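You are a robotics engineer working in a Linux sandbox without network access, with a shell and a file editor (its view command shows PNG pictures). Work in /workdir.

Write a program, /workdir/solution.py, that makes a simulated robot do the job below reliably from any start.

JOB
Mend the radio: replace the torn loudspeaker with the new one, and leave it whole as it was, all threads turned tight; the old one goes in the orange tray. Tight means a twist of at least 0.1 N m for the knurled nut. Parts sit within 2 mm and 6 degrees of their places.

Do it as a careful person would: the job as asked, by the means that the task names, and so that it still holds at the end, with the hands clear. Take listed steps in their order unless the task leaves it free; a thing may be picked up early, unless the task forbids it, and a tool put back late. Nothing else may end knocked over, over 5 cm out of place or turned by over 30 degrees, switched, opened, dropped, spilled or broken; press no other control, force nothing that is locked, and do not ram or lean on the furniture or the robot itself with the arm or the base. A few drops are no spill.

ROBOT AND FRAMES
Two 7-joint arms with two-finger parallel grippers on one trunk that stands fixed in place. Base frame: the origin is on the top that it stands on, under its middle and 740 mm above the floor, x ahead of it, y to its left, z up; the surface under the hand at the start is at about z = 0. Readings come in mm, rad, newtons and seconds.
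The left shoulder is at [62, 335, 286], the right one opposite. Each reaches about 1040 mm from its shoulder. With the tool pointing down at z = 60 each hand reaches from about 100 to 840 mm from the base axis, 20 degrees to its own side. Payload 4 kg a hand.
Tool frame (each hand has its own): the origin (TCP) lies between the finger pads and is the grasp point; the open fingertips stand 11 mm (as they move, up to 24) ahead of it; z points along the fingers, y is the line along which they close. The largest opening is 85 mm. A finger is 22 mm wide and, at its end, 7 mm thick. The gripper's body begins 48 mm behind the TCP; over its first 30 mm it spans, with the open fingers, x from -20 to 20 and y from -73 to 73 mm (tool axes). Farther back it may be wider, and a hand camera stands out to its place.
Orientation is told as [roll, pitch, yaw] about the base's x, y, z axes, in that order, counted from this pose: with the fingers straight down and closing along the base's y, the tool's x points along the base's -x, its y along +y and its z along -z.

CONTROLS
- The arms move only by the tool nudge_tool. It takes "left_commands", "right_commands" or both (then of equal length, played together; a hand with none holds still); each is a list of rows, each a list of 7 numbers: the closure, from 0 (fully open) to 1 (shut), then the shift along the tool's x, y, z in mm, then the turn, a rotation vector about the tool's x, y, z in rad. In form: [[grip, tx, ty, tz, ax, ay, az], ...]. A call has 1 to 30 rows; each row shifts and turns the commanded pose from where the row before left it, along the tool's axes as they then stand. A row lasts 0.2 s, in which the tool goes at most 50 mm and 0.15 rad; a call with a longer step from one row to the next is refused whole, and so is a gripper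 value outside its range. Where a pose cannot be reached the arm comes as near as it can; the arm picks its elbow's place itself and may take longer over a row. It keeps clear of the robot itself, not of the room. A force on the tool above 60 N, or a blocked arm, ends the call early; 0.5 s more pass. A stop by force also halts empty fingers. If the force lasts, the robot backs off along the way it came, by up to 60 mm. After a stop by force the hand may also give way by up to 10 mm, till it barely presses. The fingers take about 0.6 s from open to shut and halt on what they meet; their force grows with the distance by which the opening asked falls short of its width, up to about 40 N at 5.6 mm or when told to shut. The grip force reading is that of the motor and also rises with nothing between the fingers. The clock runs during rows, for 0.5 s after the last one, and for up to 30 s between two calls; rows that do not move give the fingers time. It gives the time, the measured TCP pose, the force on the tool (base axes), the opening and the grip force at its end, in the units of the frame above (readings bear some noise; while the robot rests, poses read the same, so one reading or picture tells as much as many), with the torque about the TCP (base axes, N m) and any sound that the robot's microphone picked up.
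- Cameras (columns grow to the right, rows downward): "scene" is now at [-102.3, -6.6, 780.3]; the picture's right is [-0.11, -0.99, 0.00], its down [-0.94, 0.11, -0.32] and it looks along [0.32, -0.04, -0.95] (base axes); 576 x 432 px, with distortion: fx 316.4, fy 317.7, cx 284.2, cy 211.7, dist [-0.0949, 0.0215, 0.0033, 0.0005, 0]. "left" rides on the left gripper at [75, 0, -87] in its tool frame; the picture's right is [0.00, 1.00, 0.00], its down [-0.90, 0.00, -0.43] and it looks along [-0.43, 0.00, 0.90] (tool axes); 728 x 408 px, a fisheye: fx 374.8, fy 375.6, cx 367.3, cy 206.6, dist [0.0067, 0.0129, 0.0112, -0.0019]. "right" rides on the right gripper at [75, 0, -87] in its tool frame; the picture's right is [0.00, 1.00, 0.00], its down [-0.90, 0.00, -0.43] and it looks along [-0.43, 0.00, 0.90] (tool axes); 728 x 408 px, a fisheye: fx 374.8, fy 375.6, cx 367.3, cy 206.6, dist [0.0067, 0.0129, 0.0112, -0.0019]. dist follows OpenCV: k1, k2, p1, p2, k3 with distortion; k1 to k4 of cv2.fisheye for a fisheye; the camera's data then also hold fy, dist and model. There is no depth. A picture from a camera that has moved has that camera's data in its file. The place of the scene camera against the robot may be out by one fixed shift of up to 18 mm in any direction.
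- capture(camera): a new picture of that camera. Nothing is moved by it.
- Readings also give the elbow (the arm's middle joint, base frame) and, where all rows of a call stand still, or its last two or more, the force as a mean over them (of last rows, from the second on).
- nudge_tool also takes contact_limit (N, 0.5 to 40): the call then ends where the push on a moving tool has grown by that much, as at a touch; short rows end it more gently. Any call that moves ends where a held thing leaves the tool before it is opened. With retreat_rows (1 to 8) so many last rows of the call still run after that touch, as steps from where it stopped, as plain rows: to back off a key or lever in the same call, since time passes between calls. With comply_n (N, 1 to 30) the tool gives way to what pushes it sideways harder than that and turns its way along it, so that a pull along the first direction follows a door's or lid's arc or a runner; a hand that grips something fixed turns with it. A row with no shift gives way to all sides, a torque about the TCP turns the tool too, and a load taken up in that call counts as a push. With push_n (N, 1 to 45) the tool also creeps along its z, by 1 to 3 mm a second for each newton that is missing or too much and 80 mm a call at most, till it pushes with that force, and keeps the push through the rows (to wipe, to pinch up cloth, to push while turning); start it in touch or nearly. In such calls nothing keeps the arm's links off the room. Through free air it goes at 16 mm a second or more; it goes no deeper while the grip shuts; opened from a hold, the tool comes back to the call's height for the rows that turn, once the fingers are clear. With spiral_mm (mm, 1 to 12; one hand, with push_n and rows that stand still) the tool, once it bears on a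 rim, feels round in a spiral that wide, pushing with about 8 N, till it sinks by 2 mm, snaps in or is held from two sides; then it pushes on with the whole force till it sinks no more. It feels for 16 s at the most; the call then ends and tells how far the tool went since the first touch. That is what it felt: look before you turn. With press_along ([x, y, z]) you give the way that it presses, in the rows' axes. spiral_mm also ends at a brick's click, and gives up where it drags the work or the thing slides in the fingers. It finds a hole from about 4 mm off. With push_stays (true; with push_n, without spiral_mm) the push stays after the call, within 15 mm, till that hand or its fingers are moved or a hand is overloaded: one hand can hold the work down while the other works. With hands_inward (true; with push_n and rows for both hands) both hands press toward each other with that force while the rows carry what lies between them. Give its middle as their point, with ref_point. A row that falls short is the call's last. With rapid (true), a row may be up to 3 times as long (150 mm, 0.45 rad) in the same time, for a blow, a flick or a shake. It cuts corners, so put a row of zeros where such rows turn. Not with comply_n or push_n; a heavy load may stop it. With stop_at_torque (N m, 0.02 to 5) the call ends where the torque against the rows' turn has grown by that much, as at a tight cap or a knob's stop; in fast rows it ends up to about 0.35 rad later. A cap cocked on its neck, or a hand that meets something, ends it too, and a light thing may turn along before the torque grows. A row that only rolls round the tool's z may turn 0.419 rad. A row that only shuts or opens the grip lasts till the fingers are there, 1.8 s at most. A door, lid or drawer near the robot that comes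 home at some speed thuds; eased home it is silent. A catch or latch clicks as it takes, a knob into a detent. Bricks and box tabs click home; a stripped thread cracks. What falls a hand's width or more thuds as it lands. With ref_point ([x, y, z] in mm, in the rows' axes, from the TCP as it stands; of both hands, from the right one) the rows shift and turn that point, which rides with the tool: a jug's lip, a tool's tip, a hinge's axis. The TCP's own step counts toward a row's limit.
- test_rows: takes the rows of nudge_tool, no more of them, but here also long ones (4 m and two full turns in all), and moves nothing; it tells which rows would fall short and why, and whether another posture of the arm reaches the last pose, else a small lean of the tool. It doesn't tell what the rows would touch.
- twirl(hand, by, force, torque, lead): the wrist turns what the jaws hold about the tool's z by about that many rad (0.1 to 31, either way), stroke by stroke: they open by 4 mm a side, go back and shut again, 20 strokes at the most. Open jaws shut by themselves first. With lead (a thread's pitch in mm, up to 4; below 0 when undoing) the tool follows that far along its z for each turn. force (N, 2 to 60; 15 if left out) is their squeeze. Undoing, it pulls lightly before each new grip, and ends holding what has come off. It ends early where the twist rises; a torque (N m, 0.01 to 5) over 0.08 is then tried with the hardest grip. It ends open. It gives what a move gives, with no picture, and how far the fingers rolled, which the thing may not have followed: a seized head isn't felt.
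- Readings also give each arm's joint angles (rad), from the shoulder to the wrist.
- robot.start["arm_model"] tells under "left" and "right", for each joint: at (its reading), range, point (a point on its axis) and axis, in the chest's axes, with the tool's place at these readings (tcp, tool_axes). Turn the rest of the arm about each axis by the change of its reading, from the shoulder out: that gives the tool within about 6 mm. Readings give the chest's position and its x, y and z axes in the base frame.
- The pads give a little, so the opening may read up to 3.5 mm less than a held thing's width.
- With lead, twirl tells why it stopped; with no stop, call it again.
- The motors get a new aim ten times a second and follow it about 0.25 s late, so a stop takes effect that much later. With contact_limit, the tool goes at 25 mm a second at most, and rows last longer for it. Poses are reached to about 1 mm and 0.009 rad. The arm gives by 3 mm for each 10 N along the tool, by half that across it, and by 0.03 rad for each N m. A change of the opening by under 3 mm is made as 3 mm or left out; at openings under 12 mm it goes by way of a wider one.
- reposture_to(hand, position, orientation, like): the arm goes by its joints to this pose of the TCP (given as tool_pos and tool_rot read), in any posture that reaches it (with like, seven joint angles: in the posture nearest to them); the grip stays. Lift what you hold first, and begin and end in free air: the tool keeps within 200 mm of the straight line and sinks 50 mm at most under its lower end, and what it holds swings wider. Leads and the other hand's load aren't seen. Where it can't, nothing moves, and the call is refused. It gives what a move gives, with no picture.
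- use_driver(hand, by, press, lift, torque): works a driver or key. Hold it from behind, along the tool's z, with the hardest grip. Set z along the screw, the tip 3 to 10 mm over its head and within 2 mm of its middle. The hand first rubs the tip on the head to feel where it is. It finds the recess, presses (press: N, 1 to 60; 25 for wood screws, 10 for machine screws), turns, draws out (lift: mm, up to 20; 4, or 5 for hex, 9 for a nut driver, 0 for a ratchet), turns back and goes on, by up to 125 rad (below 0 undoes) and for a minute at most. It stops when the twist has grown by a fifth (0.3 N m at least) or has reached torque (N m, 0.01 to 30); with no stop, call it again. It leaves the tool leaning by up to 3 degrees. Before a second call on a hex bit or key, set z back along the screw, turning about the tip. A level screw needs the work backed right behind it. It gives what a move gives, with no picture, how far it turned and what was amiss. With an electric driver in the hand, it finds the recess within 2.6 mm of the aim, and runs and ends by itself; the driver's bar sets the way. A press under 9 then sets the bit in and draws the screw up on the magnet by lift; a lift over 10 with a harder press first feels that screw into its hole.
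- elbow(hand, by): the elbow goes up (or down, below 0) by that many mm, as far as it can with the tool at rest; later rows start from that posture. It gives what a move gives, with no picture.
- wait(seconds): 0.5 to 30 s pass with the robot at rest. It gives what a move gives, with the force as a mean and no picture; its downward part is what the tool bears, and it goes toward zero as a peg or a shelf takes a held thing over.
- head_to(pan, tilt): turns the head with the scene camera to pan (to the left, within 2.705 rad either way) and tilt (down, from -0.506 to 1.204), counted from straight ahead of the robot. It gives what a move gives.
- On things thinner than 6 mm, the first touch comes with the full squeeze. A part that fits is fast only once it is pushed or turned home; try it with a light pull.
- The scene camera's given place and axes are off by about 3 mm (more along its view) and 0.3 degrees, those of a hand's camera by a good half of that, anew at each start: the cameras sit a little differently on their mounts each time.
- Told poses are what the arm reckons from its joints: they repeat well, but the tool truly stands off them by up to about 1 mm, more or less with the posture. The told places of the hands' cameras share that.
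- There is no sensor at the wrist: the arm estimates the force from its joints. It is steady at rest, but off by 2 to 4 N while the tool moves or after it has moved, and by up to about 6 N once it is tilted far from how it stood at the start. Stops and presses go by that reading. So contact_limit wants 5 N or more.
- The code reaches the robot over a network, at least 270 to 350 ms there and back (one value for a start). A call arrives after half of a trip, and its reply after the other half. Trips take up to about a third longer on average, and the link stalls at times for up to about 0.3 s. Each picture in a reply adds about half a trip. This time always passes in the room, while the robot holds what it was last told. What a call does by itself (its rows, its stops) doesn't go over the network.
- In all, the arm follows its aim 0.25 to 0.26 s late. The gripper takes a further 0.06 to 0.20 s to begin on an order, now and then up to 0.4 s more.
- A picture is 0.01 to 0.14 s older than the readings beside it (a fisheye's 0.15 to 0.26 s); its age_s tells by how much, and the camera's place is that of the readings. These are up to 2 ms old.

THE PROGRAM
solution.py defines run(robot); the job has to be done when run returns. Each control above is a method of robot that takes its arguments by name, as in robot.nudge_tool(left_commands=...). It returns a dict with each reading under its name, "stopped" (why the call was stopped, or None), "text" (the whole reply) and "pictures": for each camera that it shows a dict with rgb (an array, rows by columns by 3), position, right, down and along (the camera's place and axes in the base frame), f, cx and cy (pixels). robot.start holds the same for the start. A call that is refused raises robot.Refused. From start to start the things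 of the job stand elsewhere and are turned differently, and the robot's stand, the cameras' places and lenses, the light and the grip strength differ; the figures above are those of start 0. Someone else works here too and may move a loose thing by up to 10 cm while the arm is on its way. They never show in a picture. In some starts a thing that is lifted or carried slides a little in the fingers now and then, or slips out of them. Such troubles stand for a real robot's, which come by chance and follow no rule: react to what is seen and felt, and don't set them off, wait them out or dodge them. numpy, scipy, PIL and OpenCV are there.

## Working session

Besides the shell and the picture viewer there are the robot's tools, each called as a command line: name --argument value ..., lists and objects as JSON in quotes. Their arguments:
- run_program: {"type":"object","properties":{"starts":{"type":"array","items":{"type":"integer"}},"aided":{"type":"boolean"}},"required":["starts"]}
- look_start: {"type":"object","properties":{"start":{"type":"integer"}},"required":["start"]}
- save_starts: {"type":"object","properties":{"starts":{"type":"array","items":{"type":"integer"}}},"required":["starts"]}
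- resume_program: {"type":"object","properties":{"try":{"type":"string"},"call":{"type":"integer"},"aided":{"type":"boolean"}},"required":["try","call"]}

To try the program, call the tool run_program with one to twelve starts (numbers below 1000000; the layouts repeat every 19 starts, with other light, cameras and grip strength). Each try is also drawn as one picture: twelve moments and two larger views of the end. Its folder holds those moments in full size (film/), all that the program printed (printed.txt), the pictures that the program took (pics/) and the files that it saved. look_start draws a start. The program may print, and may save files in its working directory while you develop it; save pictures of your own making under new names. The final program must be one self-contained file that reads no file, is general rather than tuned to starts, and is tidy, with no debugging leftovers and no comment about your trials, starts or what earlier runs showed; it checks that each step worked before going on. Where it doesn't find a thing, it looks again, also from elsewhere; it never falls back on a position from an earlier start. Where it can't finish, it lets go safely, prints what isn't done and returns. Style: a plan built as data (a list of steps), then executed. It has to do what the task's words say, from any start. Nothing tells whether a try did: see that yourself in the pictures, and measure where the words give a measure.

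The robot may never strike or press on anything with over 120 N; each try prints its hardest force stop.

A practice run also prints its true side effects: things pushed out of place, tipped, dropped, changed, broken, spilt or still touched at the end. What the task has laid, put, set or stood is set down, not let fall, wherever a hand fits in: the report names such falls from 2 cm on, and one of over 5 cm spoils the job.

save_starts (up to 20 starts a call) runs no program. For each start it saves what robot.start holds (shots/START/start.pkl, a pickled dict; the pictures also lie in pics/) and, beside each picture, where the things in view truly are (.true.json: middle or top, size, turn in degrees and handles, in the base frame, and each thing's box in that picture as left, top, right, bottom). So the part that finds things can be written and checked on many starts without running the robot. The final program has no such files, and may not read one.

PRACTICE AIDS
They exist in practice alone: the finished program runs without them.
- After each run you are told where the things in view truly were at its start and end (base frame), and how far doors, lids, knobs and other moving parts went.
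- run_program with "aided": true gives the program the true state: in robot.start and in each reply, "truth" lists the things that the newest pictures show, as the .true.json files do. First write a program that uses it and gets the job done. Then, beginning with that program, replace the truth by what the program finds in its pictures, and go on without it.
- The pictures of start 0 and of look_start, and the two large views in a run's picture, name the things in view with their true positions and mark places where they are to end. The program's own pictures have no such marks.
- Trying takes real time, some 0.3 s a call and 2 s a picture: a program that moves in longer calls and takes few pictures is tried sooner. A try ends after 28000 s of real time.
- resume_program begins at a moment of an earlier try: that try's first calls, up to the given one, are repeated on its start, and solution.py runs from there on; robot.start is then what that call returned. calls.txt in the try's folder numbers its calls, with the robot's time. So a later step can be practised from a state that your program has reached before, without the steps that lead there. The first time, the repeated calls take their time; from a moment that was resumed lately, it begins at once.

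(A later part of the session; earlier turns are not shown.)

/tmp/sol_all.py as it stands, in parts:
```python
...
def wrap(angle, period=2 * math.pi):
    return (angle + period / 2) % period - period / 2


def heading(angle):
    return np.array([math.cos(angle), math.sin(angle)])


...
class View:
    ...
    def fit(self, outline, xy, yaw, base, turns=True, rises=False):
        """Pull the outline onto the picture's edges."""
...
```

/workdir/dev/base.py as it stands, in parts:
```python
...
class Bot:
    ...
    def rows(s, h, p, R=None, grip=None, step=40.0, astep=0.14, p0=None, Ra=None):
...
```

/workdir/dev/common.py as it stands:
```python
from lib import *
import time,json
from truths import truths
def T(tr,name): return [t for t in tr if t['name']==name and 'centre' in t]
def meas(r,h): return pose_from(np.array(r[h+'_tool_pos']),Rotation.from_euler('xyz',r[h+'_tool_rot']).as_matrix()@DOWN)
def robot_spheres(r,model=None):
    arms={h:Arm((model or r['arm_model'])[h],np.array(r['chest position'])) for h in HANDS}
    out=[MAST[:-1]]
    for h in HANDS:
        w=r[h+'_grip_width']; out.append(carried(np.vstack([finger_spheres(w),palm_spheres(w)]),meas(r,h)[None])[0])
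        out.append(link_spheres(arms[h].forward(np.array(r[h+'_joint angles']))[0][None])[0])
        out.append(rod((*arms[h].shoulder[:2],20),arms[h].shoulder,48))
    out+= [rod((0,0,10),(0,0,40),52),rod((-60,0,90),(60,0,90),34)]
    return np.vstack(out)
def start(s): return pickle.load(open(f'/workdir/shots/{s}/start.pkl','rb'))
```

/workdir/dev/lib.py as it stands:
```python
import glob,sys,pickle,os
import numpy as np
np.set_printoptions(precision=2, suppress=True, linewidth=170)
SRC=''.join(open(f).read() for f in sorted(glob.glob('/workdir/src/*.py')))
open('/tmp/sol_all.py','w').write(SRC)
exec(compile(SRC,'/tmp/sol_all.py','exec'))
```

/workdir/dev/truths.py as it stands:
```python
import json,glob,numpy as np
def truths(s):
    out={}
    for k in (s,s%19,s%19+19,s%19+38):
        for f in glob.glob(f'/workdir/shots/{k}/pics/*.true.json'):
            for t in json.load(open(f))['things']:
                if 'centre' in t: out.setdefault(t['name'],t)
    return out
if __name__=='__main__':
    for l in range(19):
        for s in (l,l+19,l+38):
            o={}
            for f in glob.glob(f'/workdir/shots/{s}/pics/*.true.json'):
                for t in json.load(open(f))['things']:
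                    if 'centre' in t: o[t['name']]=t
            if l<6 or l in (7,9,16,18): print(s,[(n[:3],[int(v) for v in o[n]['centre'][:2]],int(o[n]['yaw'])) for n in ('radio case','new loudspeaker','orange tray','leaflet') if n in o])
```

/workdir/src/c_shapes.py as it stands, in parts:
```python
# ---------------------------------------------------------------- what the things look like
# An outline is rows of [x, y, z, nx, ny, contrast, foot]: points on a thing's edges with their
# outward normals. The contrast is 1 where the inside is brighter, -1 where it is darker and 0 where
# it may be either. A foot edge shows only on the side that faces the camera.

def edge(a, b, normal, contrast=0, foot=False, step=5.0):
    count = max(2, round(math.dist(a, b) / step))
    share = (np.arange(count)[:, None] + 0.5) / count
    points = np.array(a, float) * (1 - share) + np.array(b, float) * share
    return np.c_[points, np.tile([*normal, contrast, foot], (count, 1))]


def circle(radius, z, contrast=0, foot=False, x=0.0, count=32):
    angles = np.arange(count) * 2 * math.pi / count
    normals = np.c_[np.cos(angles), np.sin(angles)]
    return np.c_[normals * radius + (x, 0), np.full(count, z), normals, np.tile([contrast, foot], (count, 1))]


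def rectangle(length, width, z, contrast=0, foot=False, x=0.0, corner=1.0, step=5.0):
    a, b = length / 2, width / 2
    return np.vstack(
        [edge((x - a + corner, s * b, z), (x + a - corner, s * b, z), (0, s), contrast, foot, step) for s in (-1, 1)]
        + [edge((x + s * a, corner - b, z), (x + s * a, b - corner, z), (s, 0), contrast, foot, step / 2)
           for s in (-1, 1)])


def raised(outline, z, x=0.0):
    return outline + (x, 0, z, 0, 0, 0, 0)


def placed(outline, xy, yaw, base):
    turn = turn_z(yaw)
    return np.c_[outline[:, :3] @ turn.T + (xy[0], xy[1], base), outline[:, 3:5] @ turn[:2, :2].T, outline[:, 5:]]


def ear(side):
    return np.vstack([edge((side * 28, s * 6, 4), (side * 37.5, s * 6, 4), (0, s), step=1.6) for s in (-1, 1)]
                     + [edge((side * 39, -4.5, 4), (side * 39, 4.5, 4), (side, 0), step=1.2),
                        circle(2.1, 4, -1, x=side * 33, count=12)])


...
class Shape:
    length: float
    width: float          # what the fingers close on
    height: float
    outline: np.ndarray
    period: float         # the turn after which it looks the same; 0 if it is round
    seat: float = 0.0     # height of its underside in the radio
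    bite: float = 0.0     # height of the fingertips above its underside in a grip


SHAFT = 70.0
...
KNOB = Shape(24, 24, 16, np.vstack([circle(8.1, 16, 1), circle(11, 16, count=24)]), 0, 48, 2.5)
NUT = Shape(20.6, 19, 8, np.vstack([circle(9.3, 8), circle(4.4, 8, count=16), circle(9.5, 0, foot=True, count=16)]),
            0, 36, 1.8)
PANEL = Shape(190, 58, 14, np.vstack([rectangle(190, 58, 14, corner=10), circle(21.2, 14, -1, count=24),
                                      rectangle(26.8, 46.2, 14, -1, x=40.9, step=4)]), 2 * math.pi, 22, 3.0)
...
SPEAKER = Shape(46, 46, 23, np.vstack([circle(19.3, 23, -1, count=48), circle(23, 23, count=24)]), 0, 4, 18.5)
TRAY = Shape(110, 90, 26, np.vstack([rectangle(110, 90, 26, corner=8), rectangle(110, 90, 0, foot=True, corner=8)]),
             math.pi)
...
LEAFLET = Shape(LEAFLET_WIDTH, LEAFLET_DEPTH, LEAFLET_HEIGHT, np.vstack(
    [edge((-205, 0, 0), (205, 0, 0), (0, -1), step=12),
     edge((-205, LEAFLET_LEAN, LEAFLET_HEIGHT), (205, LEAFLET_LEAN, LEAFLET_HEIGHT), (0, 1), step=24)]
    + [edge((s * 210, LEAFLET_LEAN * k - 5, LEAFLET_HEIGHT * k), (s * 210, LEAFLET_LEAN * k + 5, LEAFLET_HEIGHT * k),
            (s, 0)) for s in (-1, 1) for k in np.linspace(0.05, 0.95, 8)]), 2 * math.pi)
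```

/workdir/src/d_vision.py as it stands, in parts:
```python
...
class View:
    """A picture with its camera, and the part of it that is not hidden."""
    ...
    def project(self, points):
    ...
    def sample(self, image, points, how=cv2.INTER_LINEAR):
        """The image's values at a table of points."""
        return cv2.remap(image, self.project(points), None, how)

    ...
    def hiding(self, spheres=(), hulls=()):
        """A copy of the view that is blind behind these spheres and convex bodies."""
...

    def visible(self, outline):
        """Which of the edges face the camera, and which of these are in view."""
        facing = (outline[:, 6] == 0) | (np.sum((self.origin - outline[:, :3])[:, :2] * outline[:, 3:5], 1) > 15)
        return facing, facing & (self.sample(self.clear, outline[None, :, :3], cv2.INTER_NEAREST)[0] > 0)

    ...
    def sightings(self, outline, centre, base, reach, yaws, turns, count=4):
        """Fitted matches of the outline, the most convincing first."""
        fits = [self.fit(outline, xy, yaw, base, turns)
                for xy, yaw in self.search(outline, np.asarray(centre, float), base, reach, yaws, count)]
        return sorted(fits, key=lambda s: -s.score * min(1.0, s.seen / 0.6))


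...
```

View /tmp/m1.png

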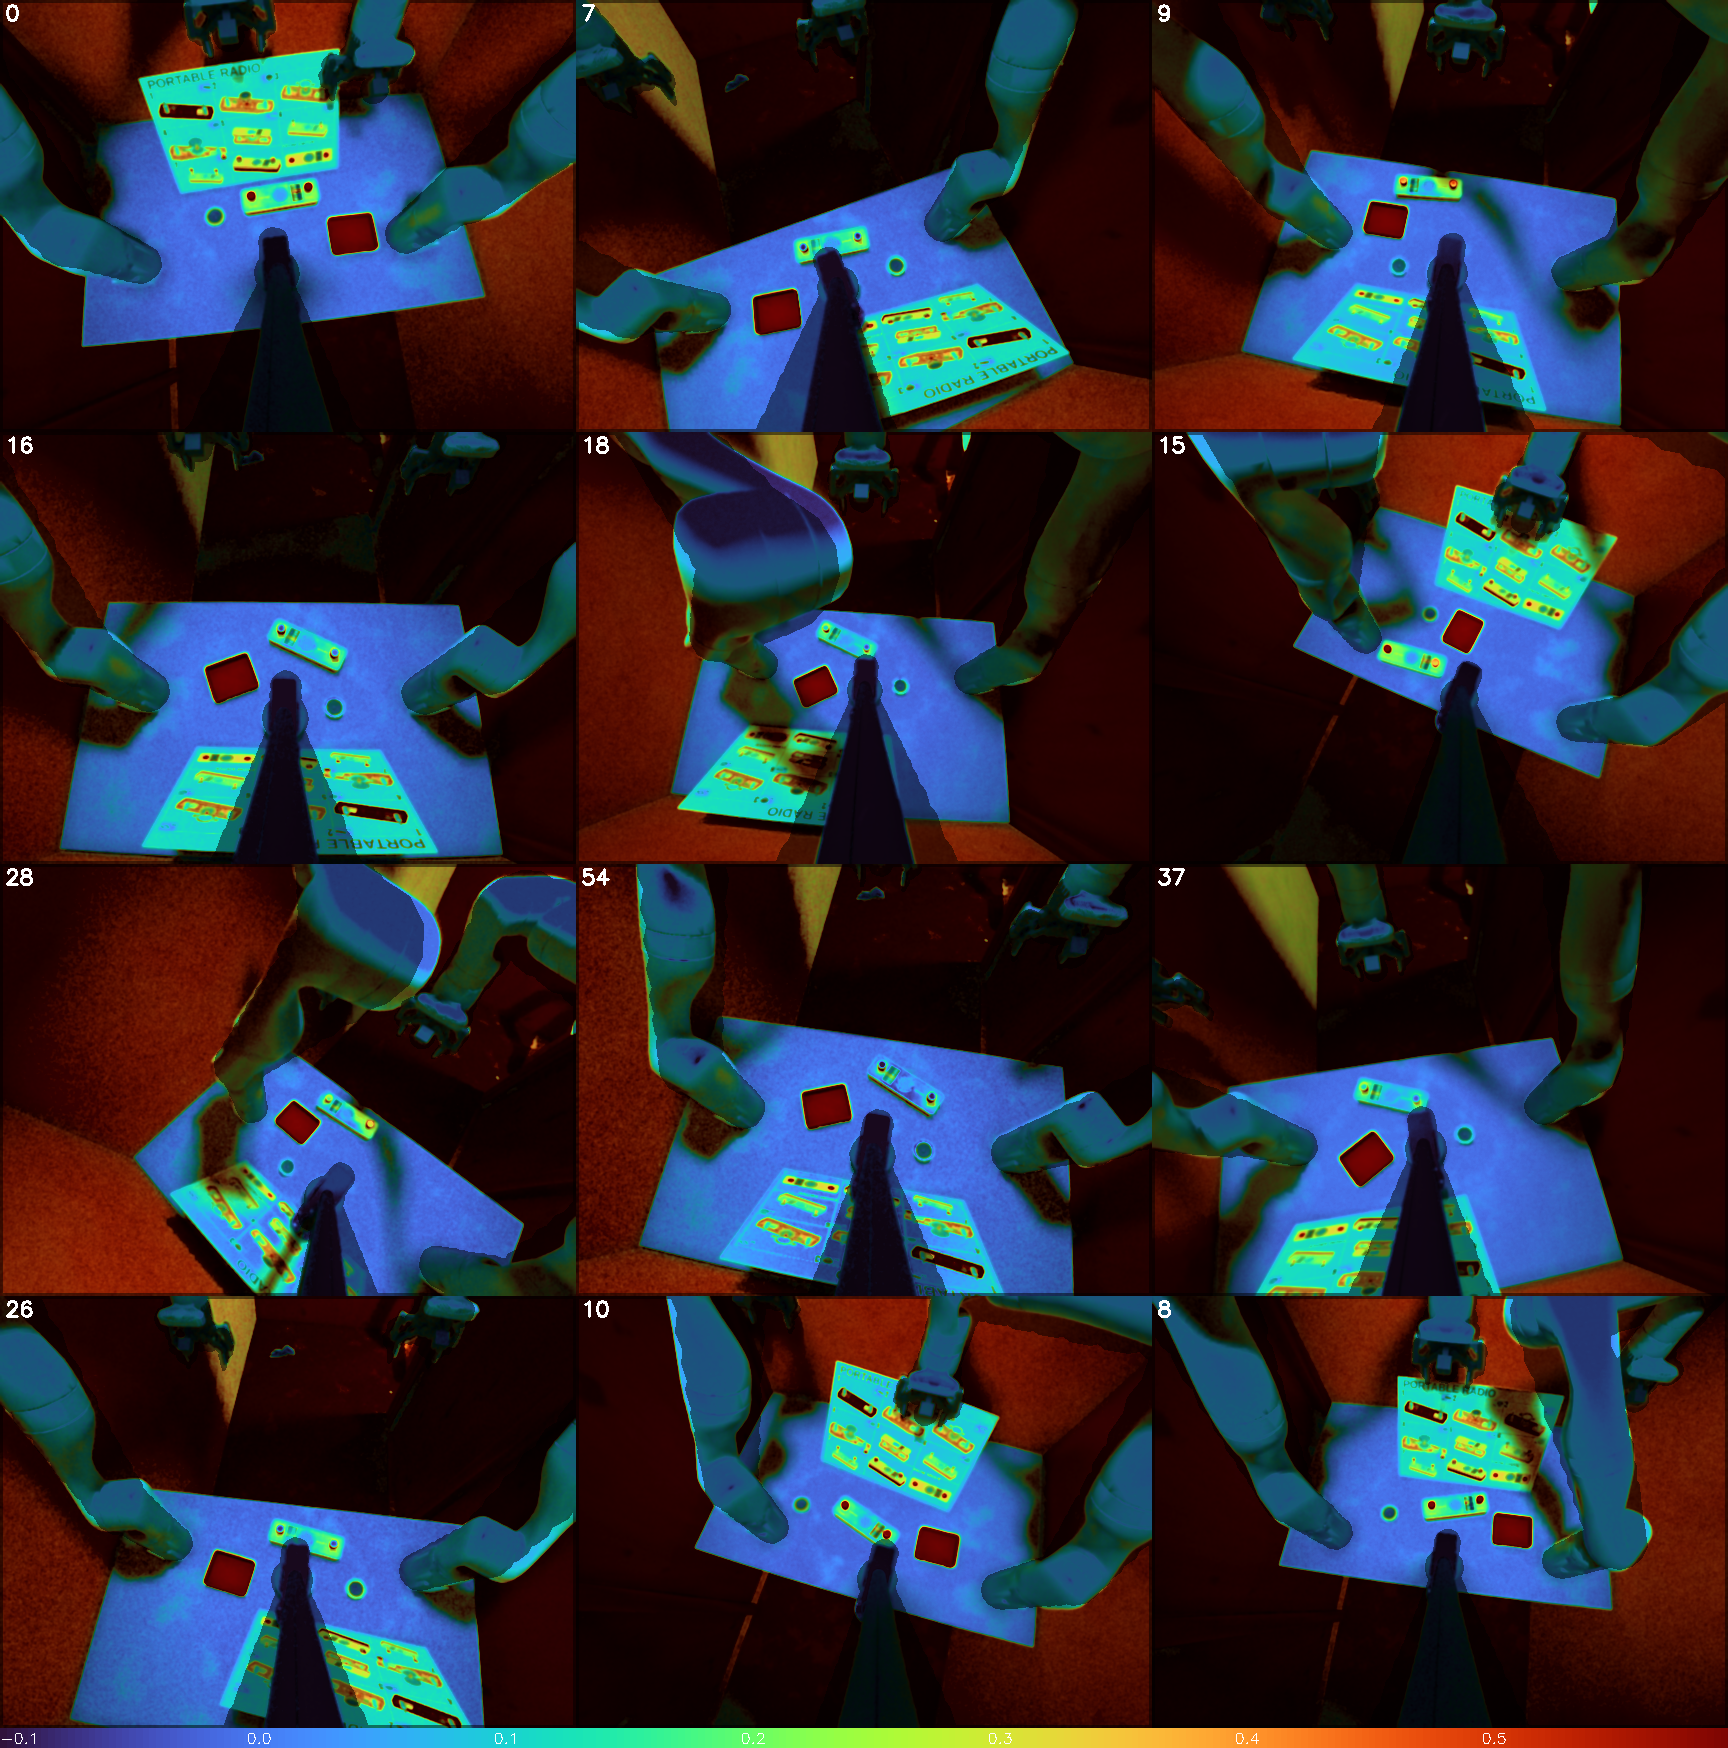

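```bash
cd /workdir; python - <<'E'
s=open('src/c_shapes.py').read()
s=s.replace('''# An outline is rows of [x, y, z, nx, ny, contrast, foot]: points on a thing's edges with their
# outward normals. The contrast is 1 where the inside is brighter, -1 where it is darker and 0 where
# it may be either. A foot edge shows only on the side that faces the camera.
''','''# An outline is rows of [x, y, z, nx, ny, contrast, side]: points on a thing's edges with their
# outward normals. The contrast is 1 where the inside is brighter, -1 where it is darker and 0 where
# it may be either. Some edges show only on the side that is near to the camera, or far from it.

NEAR, FAR = 1, -1

''')
s=s.replace("foot=False","side=0").replace("foot=True","side=NEAR").replace("contrast, foot","contrast, side")
s=s.replace('''def ear(side):
    return np.vstack([edge((side * 28, s * 6, 4), (side * 37.5, s * 6, 4), (0, s), step=1.6) for s in (-1, 1)]
                     + [edge((side * 39, -4.5, 4), (side * 39, 4.5, 4), (side, 0), step=1.2),
                        circle(2.1, 4, -1, x=side * 33, count=12)])''','''def ear(end):
    return np.vstack([edge((end * 28, s * 6, 4), (end * 37.5, s * 6, 4), (0, s), step=1.6) for s in (-1, 1)]
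                     + [edge((end * 39, -4.5, 4), (end * 39, 4.5, 4), (end, 0), step=1.2),
                        circle(2.1, 4, -1, x=end * 33, count=12)])''')
s=s.replace('''    bite: float = 0.0     # height of the fingertips above its underside in a grip
''','''    bite: float = 0.0     # height of the fingertips above its underside in a grip
    tint: tuple = ()      # the range of its colour's warmth against the table's, if it is told by that
''')
s=s.replace('''TRAY = Shape(110, 90, 26, np.vstack([rectangle(110, 90, 26, corner=8), rectangle(110, 90, 0, side=NEAR, corner=8)]),
             math.pi)''','''TRAY = Shape(110, 90, 26, np.vstack([rectangle(110, 90, 26, 1, FAR, corner=8), rectangle(110, 90, 0, 1, NEAR, corner=8)]),
             math.pi, tint=(0.6, 9.0))''')
s=s.replace("(0, -1), step=12)","(0, -1), 1, step=12)").replace("(0, 1), step=24)","(0, 1), 1, step=24)").replace("            (s, 0)) for s in (-1, 1) for k in np.linspace(0.05, 0.95, 8)]), 2 * math.pi)","            (s, 0), 1) for s in (-1, 1) for k in np.linspace(0.05, 0.95, 8)]), 2 * math.pi, tint=(0.045, 0.4))")
open('src/c_shapes.py','w').write(s)
s=open('src/d_vision.py').read()
s=s.replace('''        facing = (outline[:, 6] == 0) | (np.sum((self.origin - outline[:, :3])[:, :2] * outline[:, 3:5], 1) > 15)
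''','''        toward = np.sum((self.origin - outline[:, :3])[:, :2] * outline[:, 3:5], 1)
        facing = outline[:, 6] * (toward - 15) >= 0
''')
s=s.replace('''    def visible(self, outline):''','''    def tinted(self, low, high):
        """A copy of the view in which what is well lit and by so much warmer than the table is white."""
        red, green, blue = np.moveaxis(np.log(cv2.GaussianBlur(self.rgb, (0, 0), 0.8) + 8), -1, 0)
        grid = np.stack(np.meshgrid(np.arange(-50, 230, 5.0), np.arange(-280, 280, 5.0), [0.0]), -1)[:, :, 0]
        clear = self.sample(self.clear, grid, cv2.INTER_NEAREST) > 0
        light, warmth = (image - np.median(self.sample(image, grid)[clear]) for image in (green, red - blue))
        soft = 0.03 + abs(low) / 2
        match = np.clip(np.minimum(warmth - low, high - warmth) / soft + 0.5, 0, 1) * np.clip(4 * light + 4, 0, 1)
        view = copy.copy(self)
        view.rgb = np.dstack([60 + 180 * match] * 3).astype(np.float32)
        return view

    def visible(self, outline):''')
open('src/d_vision.py','w').write(s)
E
cat > dev/v1.py <<'E'
from common import *
RADIO=np.vstack([raised(PANEL.outline,22)]+[raised(circle(11,16,count=12),48,s*70) for s in (-1,1)])
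for s in range(57):
    r=start(s); tr=truths(s)
    v=View(r['pictures']['scene'],np.zeros(3)).hiding(robot_spheres(r)); t0=time.process_time(); line=f'{s%19:2d} '
    lf=v.tinted(*LEAFLET.tint).sightings(LEAFLET.outline,(80,0),0,330,np.radians(np.r_[-114:-65:3,66:115:3]),True)
    L=lf[0]; t=tr.get('leaflet'); 
    c=L.xy+heading(L.yaw+math.pi/2)*96.5
    line+=f'leaf {math.degrees(L.yaw):4.0f} {L.score:.2f}/{lf[1].score:.2f} seen {L.seen:.2f} '+(f'err {(c-t["centre"][:2]).round()}' if t else str(L.xy.round()))
    hull=placed(np.array([[x,y,z,0,0,0,0] for x in (-210,210) for y,z in ((0,0),(135,265))],float),L.xy,L.yaw,0)[:,:3]
    tb=v.tinted(-0.12,0.06); g=np.stack(np.meshgrid(np.arange(-200,600,5.),np.arange(-250,250,5.),[0.0],indexing='ij'),-1)[:,:,0]
    cl=v.sample(v.clear,g,cv2.INTER_NEAREST)>0; rows=g[:,0,0][((tb.sample(tb.rgb,g)[...,0]>150)&cl).sum(1)>np.maximum(0.3*cl.sum(1),8)]
    line+=f' tb {rows.min() if L.xy[0]>0 else rows.max():.0f}'
    v=v.hiding(hulls=[hull])
    for name,o,yaws,turns in (('radio case',RADIO,np.radians(np.arange(0,360,4)),True),('orange tray',TRAY.outline,np.radians(np.arange(0,180,6)),True),('new loudspeaker',SPEAKER.outline,[0],False)):
        ss=(v.tinted(*TRAY.tint) if name[0]=='o' else v).sightings(o,(130,0),0,340,yaws,turns); t=tr.get(name); a=ss[0]
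        ss=[a]+[x for x in ss if np.linalg.norm(x.xy-a.xy)>10 or abs(wrap(x.yaw-a.yaw))>2]
        line+=f' | {name[:3]} {a.score:.2f}/{ss[1].score if len(ss)>1 else 0:.2f} '+(f'{(a.xy-t["centre"][:2]).round()}'+(f' {wrap(math.degrees(a.yaw)-t["yaw"],360 if name[0]=="r" else 180):.0f}' if turns else '') if t else str(a.xy.round()))
        if name[0]!='n':
            l,w,h=(190,58,36) if name[0]=='r' else (110,90,26)
            v=v.hiding(hulls=[placed(np.array([[x*l/2,y*w/2,z,0,0,0,0] for x in (-1,1) for y in (-1,1) for z in (0,h)],float),a.xy,a.yaw,0)[:,:3]])
    print(line)
E
cd dev; python v1.py | sort -n -s -k1,1
```

```text
 0 leaf   90 0.67/0.55 seen 0.51 err [-564.  244.] tb 260 | rad 0.78/0.47 [-2. -4.] 0 | ora 0.94/0.50 [-2. -8.] 0 | new 0.73/0.50 [-3. -1.]
 0 leaf  -87 0.56/0.55 seen 0.81 err [6. 6.] tb -105 | rad 0.79/0.50 [6. 1.] 0 | ora 0.93/0.48 [ 5. -1.] 0 | new 0.72/0.31 [6. 5.]
 0 leaf  -90 0.53/0.51 seen 0.77 err [-364. -265.] tb 265 | rad 0.77/0.46 [ 5. -0.] 0 | ora 0.94/0.87 [ 4. -2.] 0 | new 0.75/0.44 [6. 2.]
 1 leaf   90 0.59/0.54 seen 0.64 err [-513. -321.] tb 295 | rad 0.74/0.39 [8. 1.] 1 | ora 0.89/0.45 [ 9. -3.] 1 | new 0.72/0.51 [7. 5.]
 1 leaf  -90 0.60/0.54 seen 0.70 err [-324. -243.] tb 295 | rad 0.81/0.38 [7. 1.] 0 | ora 0.93/0.93 [ 7. -4.] 0 | new 0.73/0.51 [7. 4.]
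 1 leaf  -90 0.58/0.54 seen 0.64 err [-331. -212.] tb 290 | rad 0.78/0.39 [1. 4.] -0 | ora 0.93/0.93 [ 1. -4.] 0 | new 0.75/0.53 [2. 5.]
 2 leaf  -91 0.56/0.70 seen 0.66 err [-364. -228.] tb 270 | rad 0.77/0.45 [7. 1.] 1 | ora 0.97/0.85 [ 5. -2.] 0 | new 0.76/0.43 [6. 7.]
 2 leaf  -94 0.52/0.51 seen 1.00 err [ 2. -4.] tb -110 | rad 0.78/0.42 [1. 0.] 1 | ora 0.91/0.45 [ 1. -3.] -0 | new 0.74/0.38 [1. 5.]
 2 leaf  -90 0.53/0.53 seen 0.67 err [-363. -207.] tb 265 | rad 0.82/0.56 [ 4. -2.] 1 | ora 0.94/0.84 [ 3. -4.] 0 | new 0.74/0.50 [3. 0.]
 3 leaf   90 0.65/0.57 seen 0.58 err [-530.  196.] tb 280 | rad 0.82/0.43 [-1.  2.] 0 | ora 0.88/0.47 [1. 0.] 1 | new 0.75/0.42 [-0.  5.]
 3 leaf  -90 0.53/0.53 seen 0.69 err [-335.  163.] tb 285 | rad 0.87/0.47 [7. 7.] -0 | ora 0.84/0.36 [6. 5.] -0 | new 0.78/0.54 [ 9. 12.]
 3 leaf  -89 0.56/0.54 seen 0.90 err [ 3. -4.] tb -55 | rad 0.82/0.41 [2. 2.] -0 | ora 0.84/0.46 [2. 0.] -1 | new 0.76/0.31 [6. 4.]
 4 leaf  -88 0.59/0.53 seen 1.00 err [1. 6.] tb -55 | rad 0.82/0.49 [2. 3.] 0 | ora 0.72/0.45 [4. 2.] -0 | new 0.75/0.28 [4. 4.]
 4 leaf  -90 0.56/0.56 seen 0.66 err [-351. -125.] tb 315 | rad 0.79/0.64 [ 9. -2.] 1 | ora 0.96/0.90 [  0. -16.] -89 | new 0.79/0.62 [10.  0.]
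 4 leaf   90 0.69/0.54 seen 0.49 err [-543. -178.] tb 310 | rad 0.81/0.52 [6. 0.] 0 | ora 0.83/0.45 [ 7. -2.] -0 | new 0.73/0.54 [9. 2.]
 5 leaf  -86 0.57/0.54 seen 0.95 err [4. 2.] tb -55 | rad 0.86/0.44 [ 2. -2.] 0 | ora 0.90/0.50 [ 5. -4.] -0 | new 0.75/0.40 [ 2. -2.]
 5 leaf  -90 0.56/0.53 seen 0.66 err [-337. -164.] tb 290 | rad 0.84/0.49 [4. 6.] -0 | ora 0.97/0.78 [4. 4.] -0 | new 0.77/0.53 [3. 6.]
 5 leaf  -86 0.57/0.55 seen 0.96 err [9. 4.] tb -55 | rad 0.78/0.40 [ 7. -1.] 0 | ora 0.92/0.51 [ 9. -6.] -1 | new 0.73/0.35 [ 6. -0.]
 6 leaf  -92 0.60/0.48 seen 0.93 err [-8.  6.] tb -65 | rad 0.84/0.48 [-8.  3.] 1 | ora 0.77/0.46 [-7.  2.] 0 | new 0.65/0.37 [-8.  3.]
 6 leaf  -90 0.53/0.53 seen 0.67 err [-335.  242.] tb 265 | rad 0.81/0.38 [-4.  1.] 0 | ora 0.88/0.45 [-3. -2.] 0 | new 0.50/0.45 [336.  42.]
 6 leaf   90 0.61/0.73 seen 0.63 err [-511.  346.] tb 480 | rad 0.72/0.45 [11.  5.] 1 | ora 0.88/0.51 [11.  0.] -0 | new 0.72/0.49 [9. 5.]
 7 leaf   90 0.51/0.45 seen 0.67 [219. 304.] tb -105 | rad 0.76/0.47 [ 6. -2.] -1 | ora 0.88/0.47 [  1. 168.] | new 0.79/0.36 [ 1. -7.]
 7 leaf   84 0.61/0.47 seen 0.65 [-100. -134.] tb 215 | rad 0.72/0.44 [ 5. -5.] -1 | ora 0.87/0.45 [  0. 165.] | new 0.80/0.56 [-0. -9.]
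 7 leaf   84 0.47/0.41 seen 0.66 [ -98. -132.] tb 215 | rad 0.81/0.47 [ 5. -3.] -1 | ora 0.87/0.00 [  1. 165.] | new 0.78/0.29 [ 1. -7.]
 8 leaf  -91 0.59/0.52 seen 0.93 err [7. 6.] tb -50 | rad 0.85/0.55 [6. 3.] -0 | ora 0.89/0.46 [7. 1.] -0 | new 0.76/0.42 [6. 6.]
 8 leaf   90 0.53/0.52 seen 0.66 err [-516. -239.] tb 595 | rad 0.85/0.52 [ 3. -4.] -0 | ora 0.81/0.51 [ 4. -5.] -0 | new 0.74/0.52 [ 4. -2.]
 8 leaf  -91 0.51/0.51 seen 1.00 err [-0. -1.] tb -55 | rad 0.84/0.52 [ 1. -4.] -0 | ora 0.83/0.45 [ 3. -5.] 0 | new 0.75/0.31 [ 1. -3.]
 9 leaf   90 0.47/0.45 seen 0.77 [-65.  24.] tb 310 | rad 0.77/0.47 [3. 5.] -1 | ora 0.85/0.64 [3. 7.] -0 | new 0.76/0.27 [0. 5.]
 9 leaf   90 0.52/0.49 seen 0.75 [ 314. -286.] tb -160 | rad 0.80/0.47 [0. 2.] -1 | ora 0.85/0.63 [0. 2.] -0 | new 0.72/0.41 [-2.  1.]
 9 leaf   90 0.46/0.44 seen 0.71 [ 318. -309.] tb -70 | rad 0.80/0.48 [1. 3.] -0 | ora 0.46/0.40 [-0.  4.] 1 | new 0.76/0.30 [-3.  1.]
10 leaf  -98 0.55/0.48 seen 0.93 err [ 3. -4.] tb -55 | rad 0.78/0.50 [3. 2.] 1 | ora 0.90/0.46 [ 5. -1.] 0 | new 0.76/0.33 [4. 6.]
10 leaf  -98 0.61/0.56 seen 0.92 err [11. -6.] tb -50 | rad 0.75/0.49 [ 9. -1.] 1 | ora 0.89/0.46 [11. -3.] 0 | new 0.74/0.23 [10.  3.]
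10 leaf  -99 0.57/0.54 seen 1.00 err [3. 2.] tb -55 | rad 0.79/0.51 [1. 5.] 1 | ora 0.83/0.46 [3. 4.] -0 | new 0.76/0.29 [3. 8.]
11 leaf  -85 0.56/0.56 seen 0.94 err [4. 0.] tb -55 | rad 0.80/0.51 [ 4. -2.] 0 | ora 0.78/0.46 [ 5. -3.] -0 | new 0.76/0.33 [5. 1.]
11 leaf  -90 0.54/0.53 seen 0.71 err [-335.  186.] tb 530 | rad 0.68/0.40 [13.  5.] 0 | ora 0.89/0.46 [13.  2.] -1 | new 0.75/0.40 [16. 12.]
11 leaf   90 0.52/0.50 seen 0.59 err [-524. -348.] tb 305 | rad 0.81/0.51 [9. 0.] 0 | ora 0.91/0.45 [10. -2.] 0 | new 0.80/0.46 [9. 5.]
12 leaf  -82 0.55/0.53 seen 0.95 err [ 5. -3.] tb -55 | rad 0.75/0.47 [4. 3.] 1 | ora 0.93/0.46 [ 5. -1.] 0 | new 0.75/0.38 [3. 6.]
12 leaf   90 0.62/0.60 seen 0.58 err [-553.  278.] tb 320 | rad 0.79/0.49 [1. 1.] 1 | ora 0.96/0.46 [ 1. -2.] 0 | new 0.75/0.53 [0. 4.]
12 leaf  -82 0.55/0.50 seen 0.99 err [6. 7.] tb -55 | rad 0.77/0.50 [5. 4.] 0 | ora 0.93/0.46 [5. 2.] 0 | new 0.74/0.31 [4. 6.]
13 leaf  -87 0.54/0.53 seen 1.00 err [4. 5.] tb -55 | rad 0.84/0.46 [5. 2.] 0 | ora 0.81/0.00 [6. 0.] 0 | new 0.73/0.37 [5. 3.]
13 leaf  -87 0.53/0.49 seen 1.00 err [0. 7.] tb -55 | rad 0.82/0.47 [2. 6.] 0 | ora 0.81/0.45 [2. 5.] -0 | new 0.72/0.24 [2. 8.]
13 leaf  -90 0.56/0.54 seen 0.65 err [-359.  260.] tb 300 | rad 0.82/0.49 [2. 1.] -0 | ora 0.88/0.49 [ 1. -1.] -0 | new 0.54/0.42 [306. -84.]
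14 leaf  -96 0.58/0.52 seen 0.90 err [ 6. -4.] tb -55 | rad 0.82/0.46 [ 4. -1.] 1 | ora 0.86/0.45 [ 5. -4.] 0 | new 0.72/0.45 [ 3. -1.]
14 leaf  -90 0.55/0.49 seen 0.70 err [-345.  250.] tb 595 | rad 0.79/0.46 [0. 8.] 0 | ora 0.87/0.53 [-0.  6.] -0 | new 0.52/0.42 [374. -40.]
14 leaf  -96 0.50/0.48 seen 0.92 err [3. 2.] tb -55 | rad 0.84/0.43 [2. 7.] 1 | ora 0.93/0.51 [3. 4.] 1 | new 0.73/0.41 [1. 7.]
15 leaf  -89 0.53/0.51 seen 0.90 err [15. 11.] tb -50 | rad 0.77/0.58 [11.  6.] 1 | ora 0.91/0.46 [15.  4.] 0 | new 0.75/0.26 [15.  7.]
15 leaf  -90 0.51/0.51 seen 0.70 err [-372.  232.] tb 315 | rad 0.38/0.32 [ 348. -370.] -111 | ora 0.98/0.98 [ 1. -1.] -1 | new 0.73/0.56 [2. 1.]
15 leaf  -90 0.48/0.48 seen 0.65 err [-377. -221.] tb 515 | rad 0.76/0.59 [-3.  7.] 1 | ora 0.94/0.94 [1. 6.] 0 | new 0.78/0.58 [1. 9.]
16 leaf   90 0.46/0.33 seen 0.77 [-64.  -8.] tb 310 | rad 0.85/0.52 [1. 4.] 0 | ora 0.79/0.71 [ 98. 132.] | new 0.78/0.45 [-1.  2.]
16 leaf   90 0.47/0.43 seen 0.72 [-66. -12.] tb 315 | rad 0.76/0.43 [ 3. -1.] 0 | ora 0.89/0.74 [101. 129.] | new 0.78/0.47 [-0. -3.]
16 leaf   90 0.44/0.37 seen 0.78 [-59. -11.] tb 315 | rad 0.77/0.50 [8. 3.] 0 | ora 0.87/0.72 [104. 132.] | new 0.79/0.40 [ 6. -1.]
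17 leaf   90 0.63/0.72 seen 0.49 err [-553. -326.] tb 320 | rad 0.82/0.42 [8. 1.] 0 | ora 0.89/0.50 [ 8. -2.] 0 | new 0.73/0.53 [6. 2.]
17 leaf  -89 0.51/0.49 seen 0.95 err [2. 0.] tb -55 | rad 0.82/0.64 [3. 4.] 0 | ora 0.81/0.46 [2. 1.] 0 | new 0.70/0.31 [2. 6.]
17 leaf  -89 0.50/0.50 seen 0.90 err [ 3. -4.] tb -55 | rad 0.79/0.65 [5. 3.] 0 | ora 0.91/0.37 [ 3. -0.] -0 | new 0.77/0.29 [4. 7.]
18 leaf   90 0.43/0.36 seen 0.53 [271. 125.] tb -200 | rad 0.79/0.65 [7. 2.] -0 | ora 0.95/0.71 [4. 3.] -0 | new 0.78/0.39 [ 3. -2.]
18 leaf   90 0.64/0.47 seen 0.57 [-124.  129.] tb 265 | rad 0.77/0.50 [7. 6.] -0 | ora 0.96/0.46 [4. 6.] 0 | new 0.73/0.38 [3. 2.]
18 leaf   90 0.52/0.44 seen 0.75 [269. 317.] tb -125 | rad 0.80/0.54 [4. 8.] -1 | ora 0.96/0.46 [2. 8.] 0 | new 0.78/0.44 [1. 4.]
```

```bash
cd /workdir; python - <<'E'
s=open('src/d_vision.py').read()
s=s.replace('''        view = copy.copy(self)
        view.rgb = np.dstack''','''        match = cv2.morphologyEx(match, cv2.MORPH_OPEN, np.ones((3, 3), np.uint8))
        match = cv2.morphologyEx(match, cv2.MORPH_CLOSE, cv2.getStructuringElement(cv2.MORPH_ELLIPSE, (7, 7)))
        view = copy.copy(self)
        view.rgb = np.dstack''')
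open('src/d_vision.py','w').write(s)
E
cat > dev/v3.py <<'E'
from common import *
ims=[]
for s in (0,1,9,16,54,18):
    r=start(s); v=View(r['pictures']['scene'],np.zeros(3)).hiding(robot_spheres(r)); t=v.tinted(*LEAFLET.tint)
    L=t.sightings(LEAFLET.outline,(80,0),0,330,np.radians(np.r_[-114:-65:3,66:115:3]),True)[0]
    im=cv2.resize((0.5*v.rgb+0.5*t.rgb*v.clear[...,None]).astype(np.uint8)[...,::-1],None,fx=1.6,fy=1.6)
    for u in v.project(placed(LEAFLET.outline,L.xy,L.yaw,0)[:,:3]): cv2.circle(im,tuple(int(round(x)) for x in (u+0.5)*1.6-0.5),2,(0,0,255),-1)
    print(s,L); ims.append(im)
cv2.imwrite('/tmp/m1.png',np.vstack([np.hstack(ims[i:i+2]) for i in range(0,6,2)]))
E
cd dev; python v3.py
```

```text
0 Sighting(xy=array([252.06,  23.79]), yaw=np.float64(-1.5112063029475211), base=np.float64(4.434941914505254e-12), score=0.3410576205084688, seen=np.float64(0.9518072289156626))
1 Sighting(xy=array([276.31,   3.67]), yaw=np.float64(-1.394973130819432), base=np.float64(1.1430704018064117e-12), score=0.5153899679353787, seen=np.float64(1.0))
9 Sighting(xy=array([-65.31,  24.17]), yaw=np.float64(1.5701587155001777), base=np.float64(1.2600531807206365e-13), score=0.4575924911410467, seen=np.float64(0.7710843373493976))
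16 Sighting(xy=array([-64.5,  -8.5]), yaw=np.float64(1.5646355521422477), base=np.float64(-1.2202542786422639e-12), score=0.4709936154941813, seen=np.float64(0.7710843373493976))
54 Sighting(xy=array([-59.09, -10.25]), yaw=np.float64(1.571457595943734), base=np.float64(3.1817571477243255e-12), score=0.3820605270599984, seen=np.float64(0.7951807228915663))
18 Sighting(xy=array([233.76, 145.1 ]), yaw=np.float64(1.180446581686071), base=np.float64(9.817022424137112e-13), score=0.4985938832771275, seen=np.float64(0.4457831325301205))
```

View /tmp/m1.png

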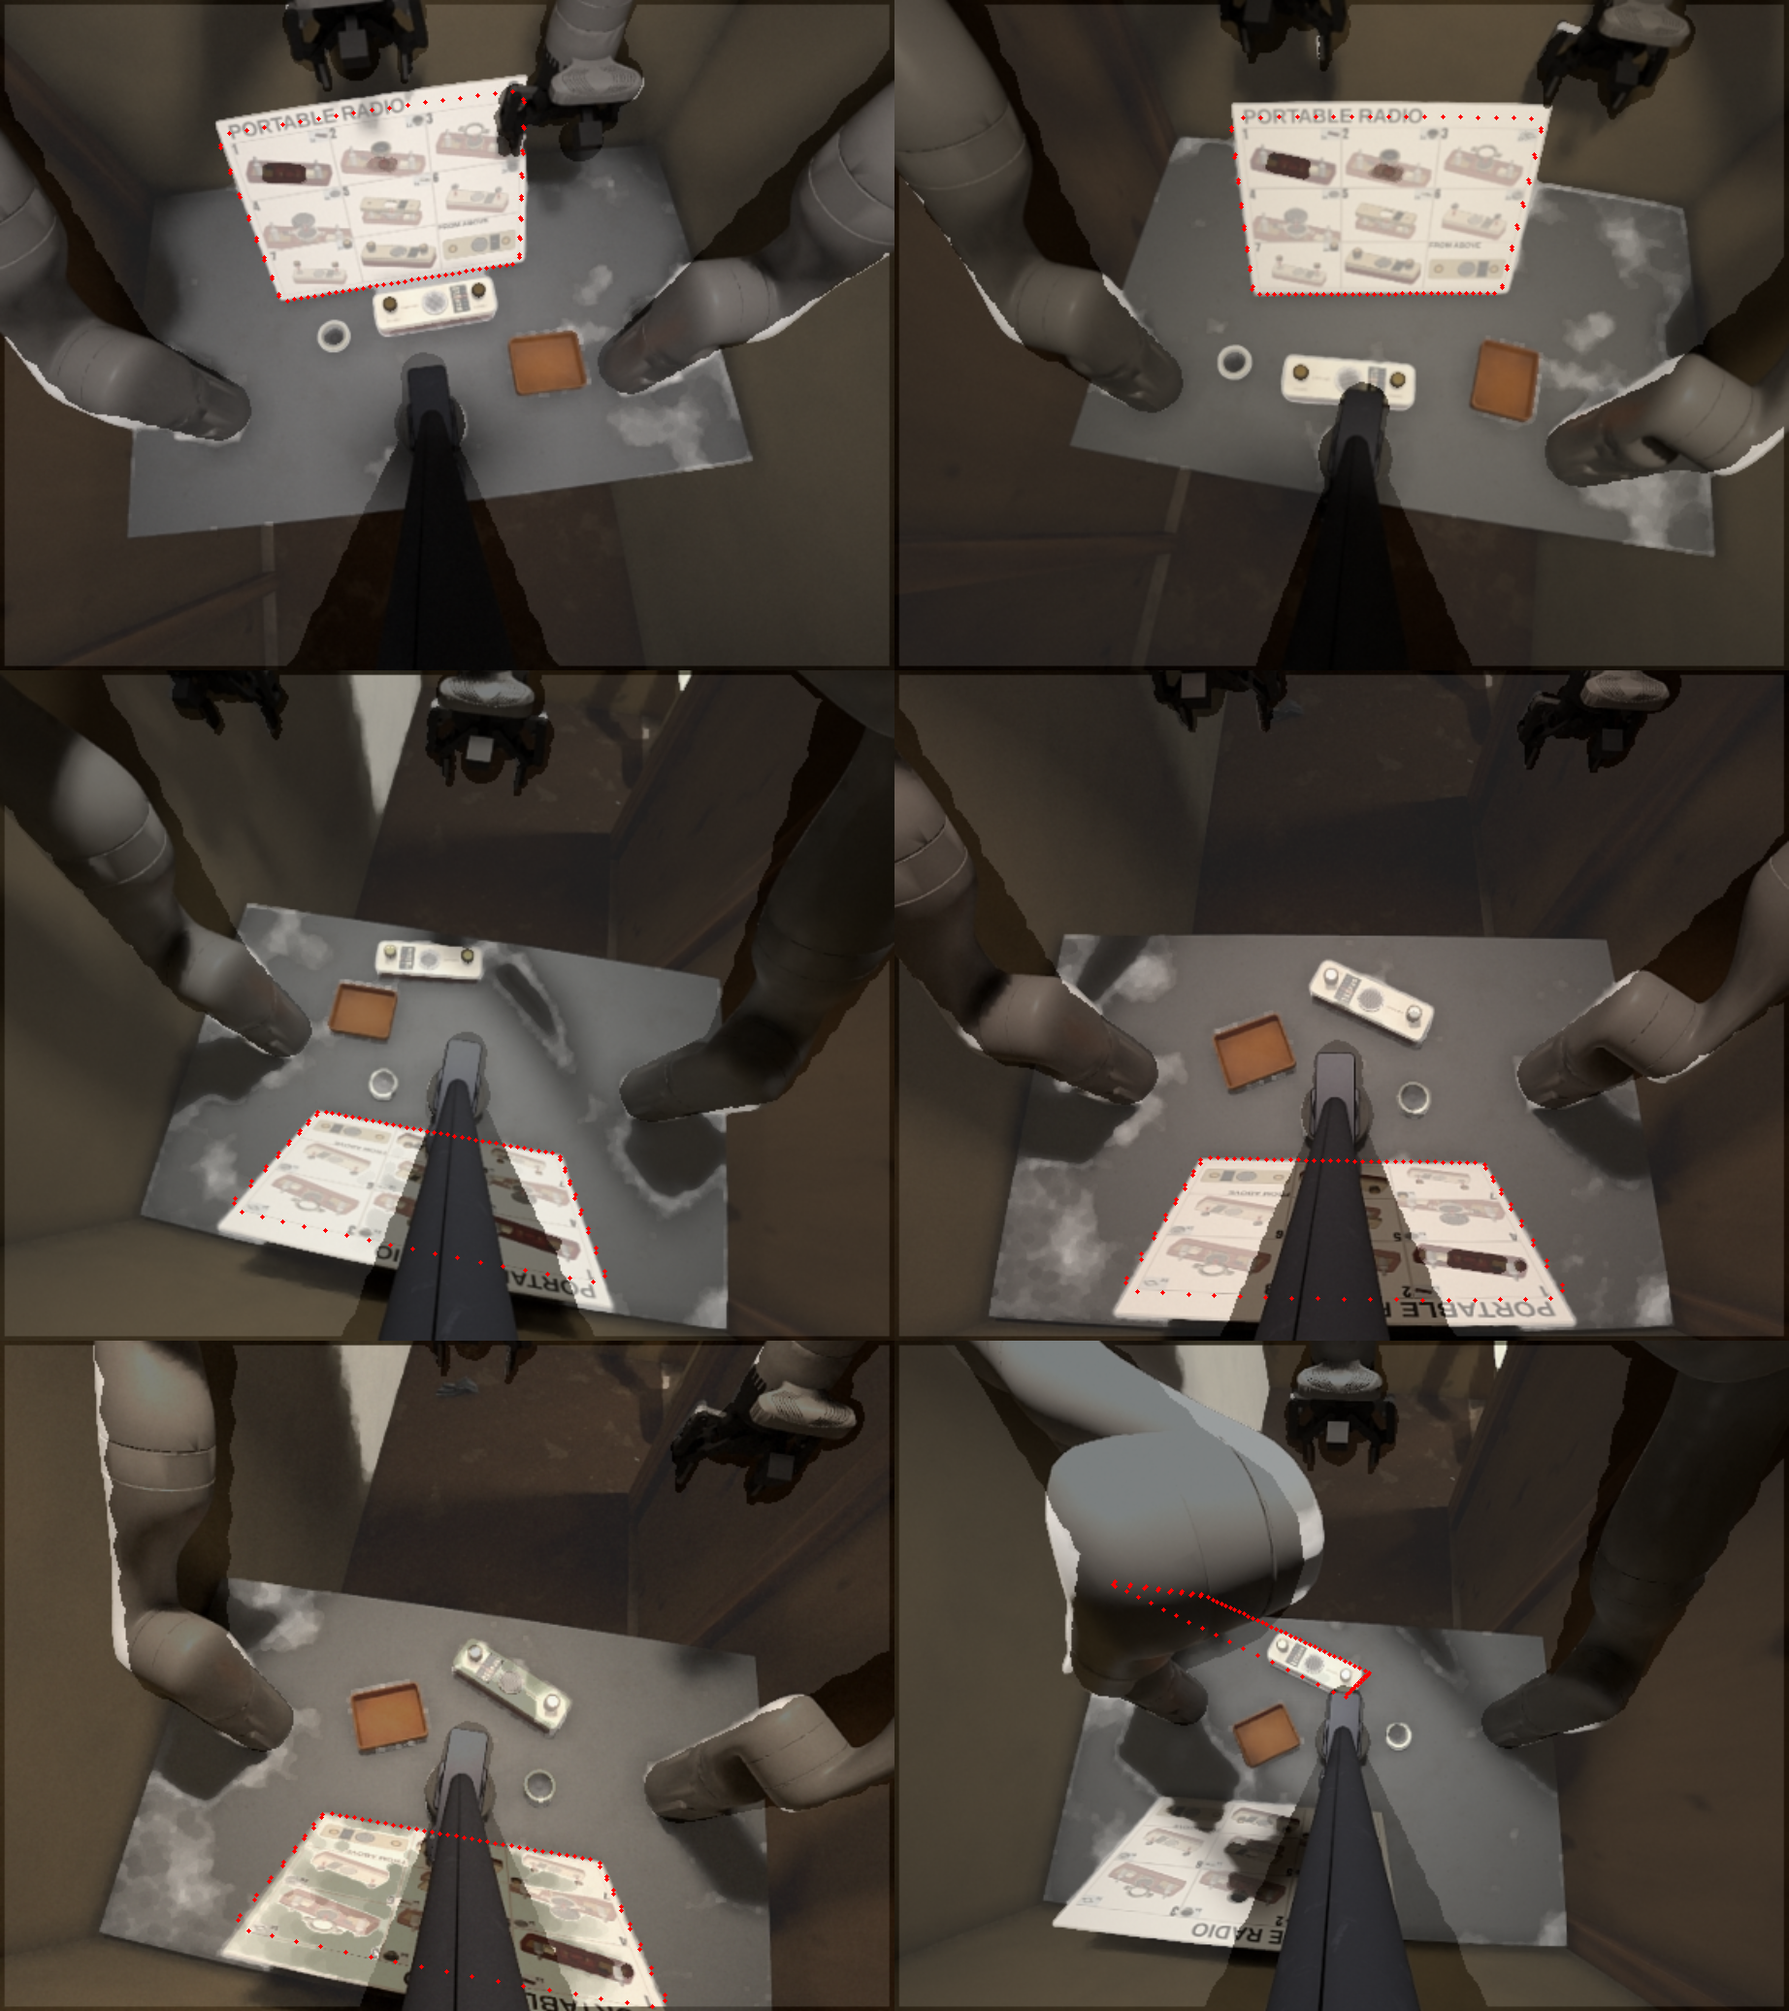

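```bash
cd /workdir; cat > dev/v3.py <<'E'
from common import *
def outline(lean,H,W=210): return np.vstack(
    [edge((-205, 0, 0), (205, 0, 0), (0, -1), 1, step=12),
     edge((-205, lean, H), (205, lean, H), (0, 1), 1, step=24)]
    + [edge((s * W, lean * k - 5, H * k), (s * W, lean * k + 5, H * k), (s, 0), 1) for s in (-1, 1) for k in np.linspace(0.05, 0.95, 8)])
V=[]
for s,xy,yaw in ((0,(255,23),-87),(1,(270,0),-80),(9,(-65,24),90),(16,(-64,-8),90),(13,(300,-37),-87),(4,(300,-95),-88)):
    r=start(s); v=View(r['pictures']['scene'],np.zeros(3)).hiding(robot_spheres(r)); V.append((v,v.tinted(*LEAFLET.tint),xy,math.radians(yaw)))
for H in (255,264):
  for lean in range(150,200,7):
    print(H,lean,np.array([[t.fit(outline(lean,H),xy,yaw,0).score for v,t,xy,yaw in V],[v.fit(outline(lean,H),xy,yaw,0).score for v,t,xy,yaw in V]]).ravel())
E
cd dev; python v3.py
```

```text
255 150 [0.36 0.51 0.43 0.41 0.51 0.54 0.65 0.64 0.49 0.47 0.57 0.58]
255 157 [0.33 0.51 0.41 0.44 0.51 0.54 0.6  0.59 0.56 0.55 0.59 0.63]
255 164 [0.31 0.49 0.41 0.4  0.51 0.56 0.71 0.67 0.52 0.47 0.73 0.62]
255 171 [0.44 0.59 0.37 0.4  0.68 0.65 0.53 0.52 0.39 0.45 0.59 0.57]
255 178 [0.27 0.48 0.37 0.43 0.52 0.52 0.51 0.33 0.39 0.48 0.59 0.56]
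255 185 [0.26 0.47 0.36 0.44 0.52 0.53 0.49 0.25 0.39 0.49 0.58 0.55]
255 192 [0.25 0.46 0.36 0.45 0.51 0.53 0.48 0.48 0.41 0.5  0.56 0.55]
255 199 [0.25 0.43 0.37 0.45 0.5  0.53 0.5  0.47 0.41 0.52 0.56 0.57]
264 150 [0.35 0.51 0.42 0.44 0.5  0.54 0.59 0.62 0.46 0.44 0.69 0.78]
264 157 [0.34 0.51 0.46 0.5  0.58 0.64 0.8  0.8  0.57 0.49 0.6  0.57]
264 164 [0.48 0.69 0.42 0.4  0.57 0.56 0.58 0.37 0.47 0.51 0.59 0.56]
264 171 [0.3  0.51 0.38 0.43 0.53 0.53 0.55 0.35 0.42 0.5  0.6  0.56]
264 178 [0.29 0.5  0.38 0.44 0.53 0.53 0.52 0.53 0.39 0.48 0.59 0.56]
264 185 [0.27 0.47 0.36 0.45 0.51 0.54 0.5  0.51 0.39 0.51 0.58 0.58]
264 192 [0.26 0.44 0.37 0.45 0.52 0.54 0.51 0.49 0.38 0.48 0.57 0.58]
264 199 [0.25 0.43 0.38 0.45 0.5  0.53 0.5  0.47 0.42 0.51 0.57 0.58]
```

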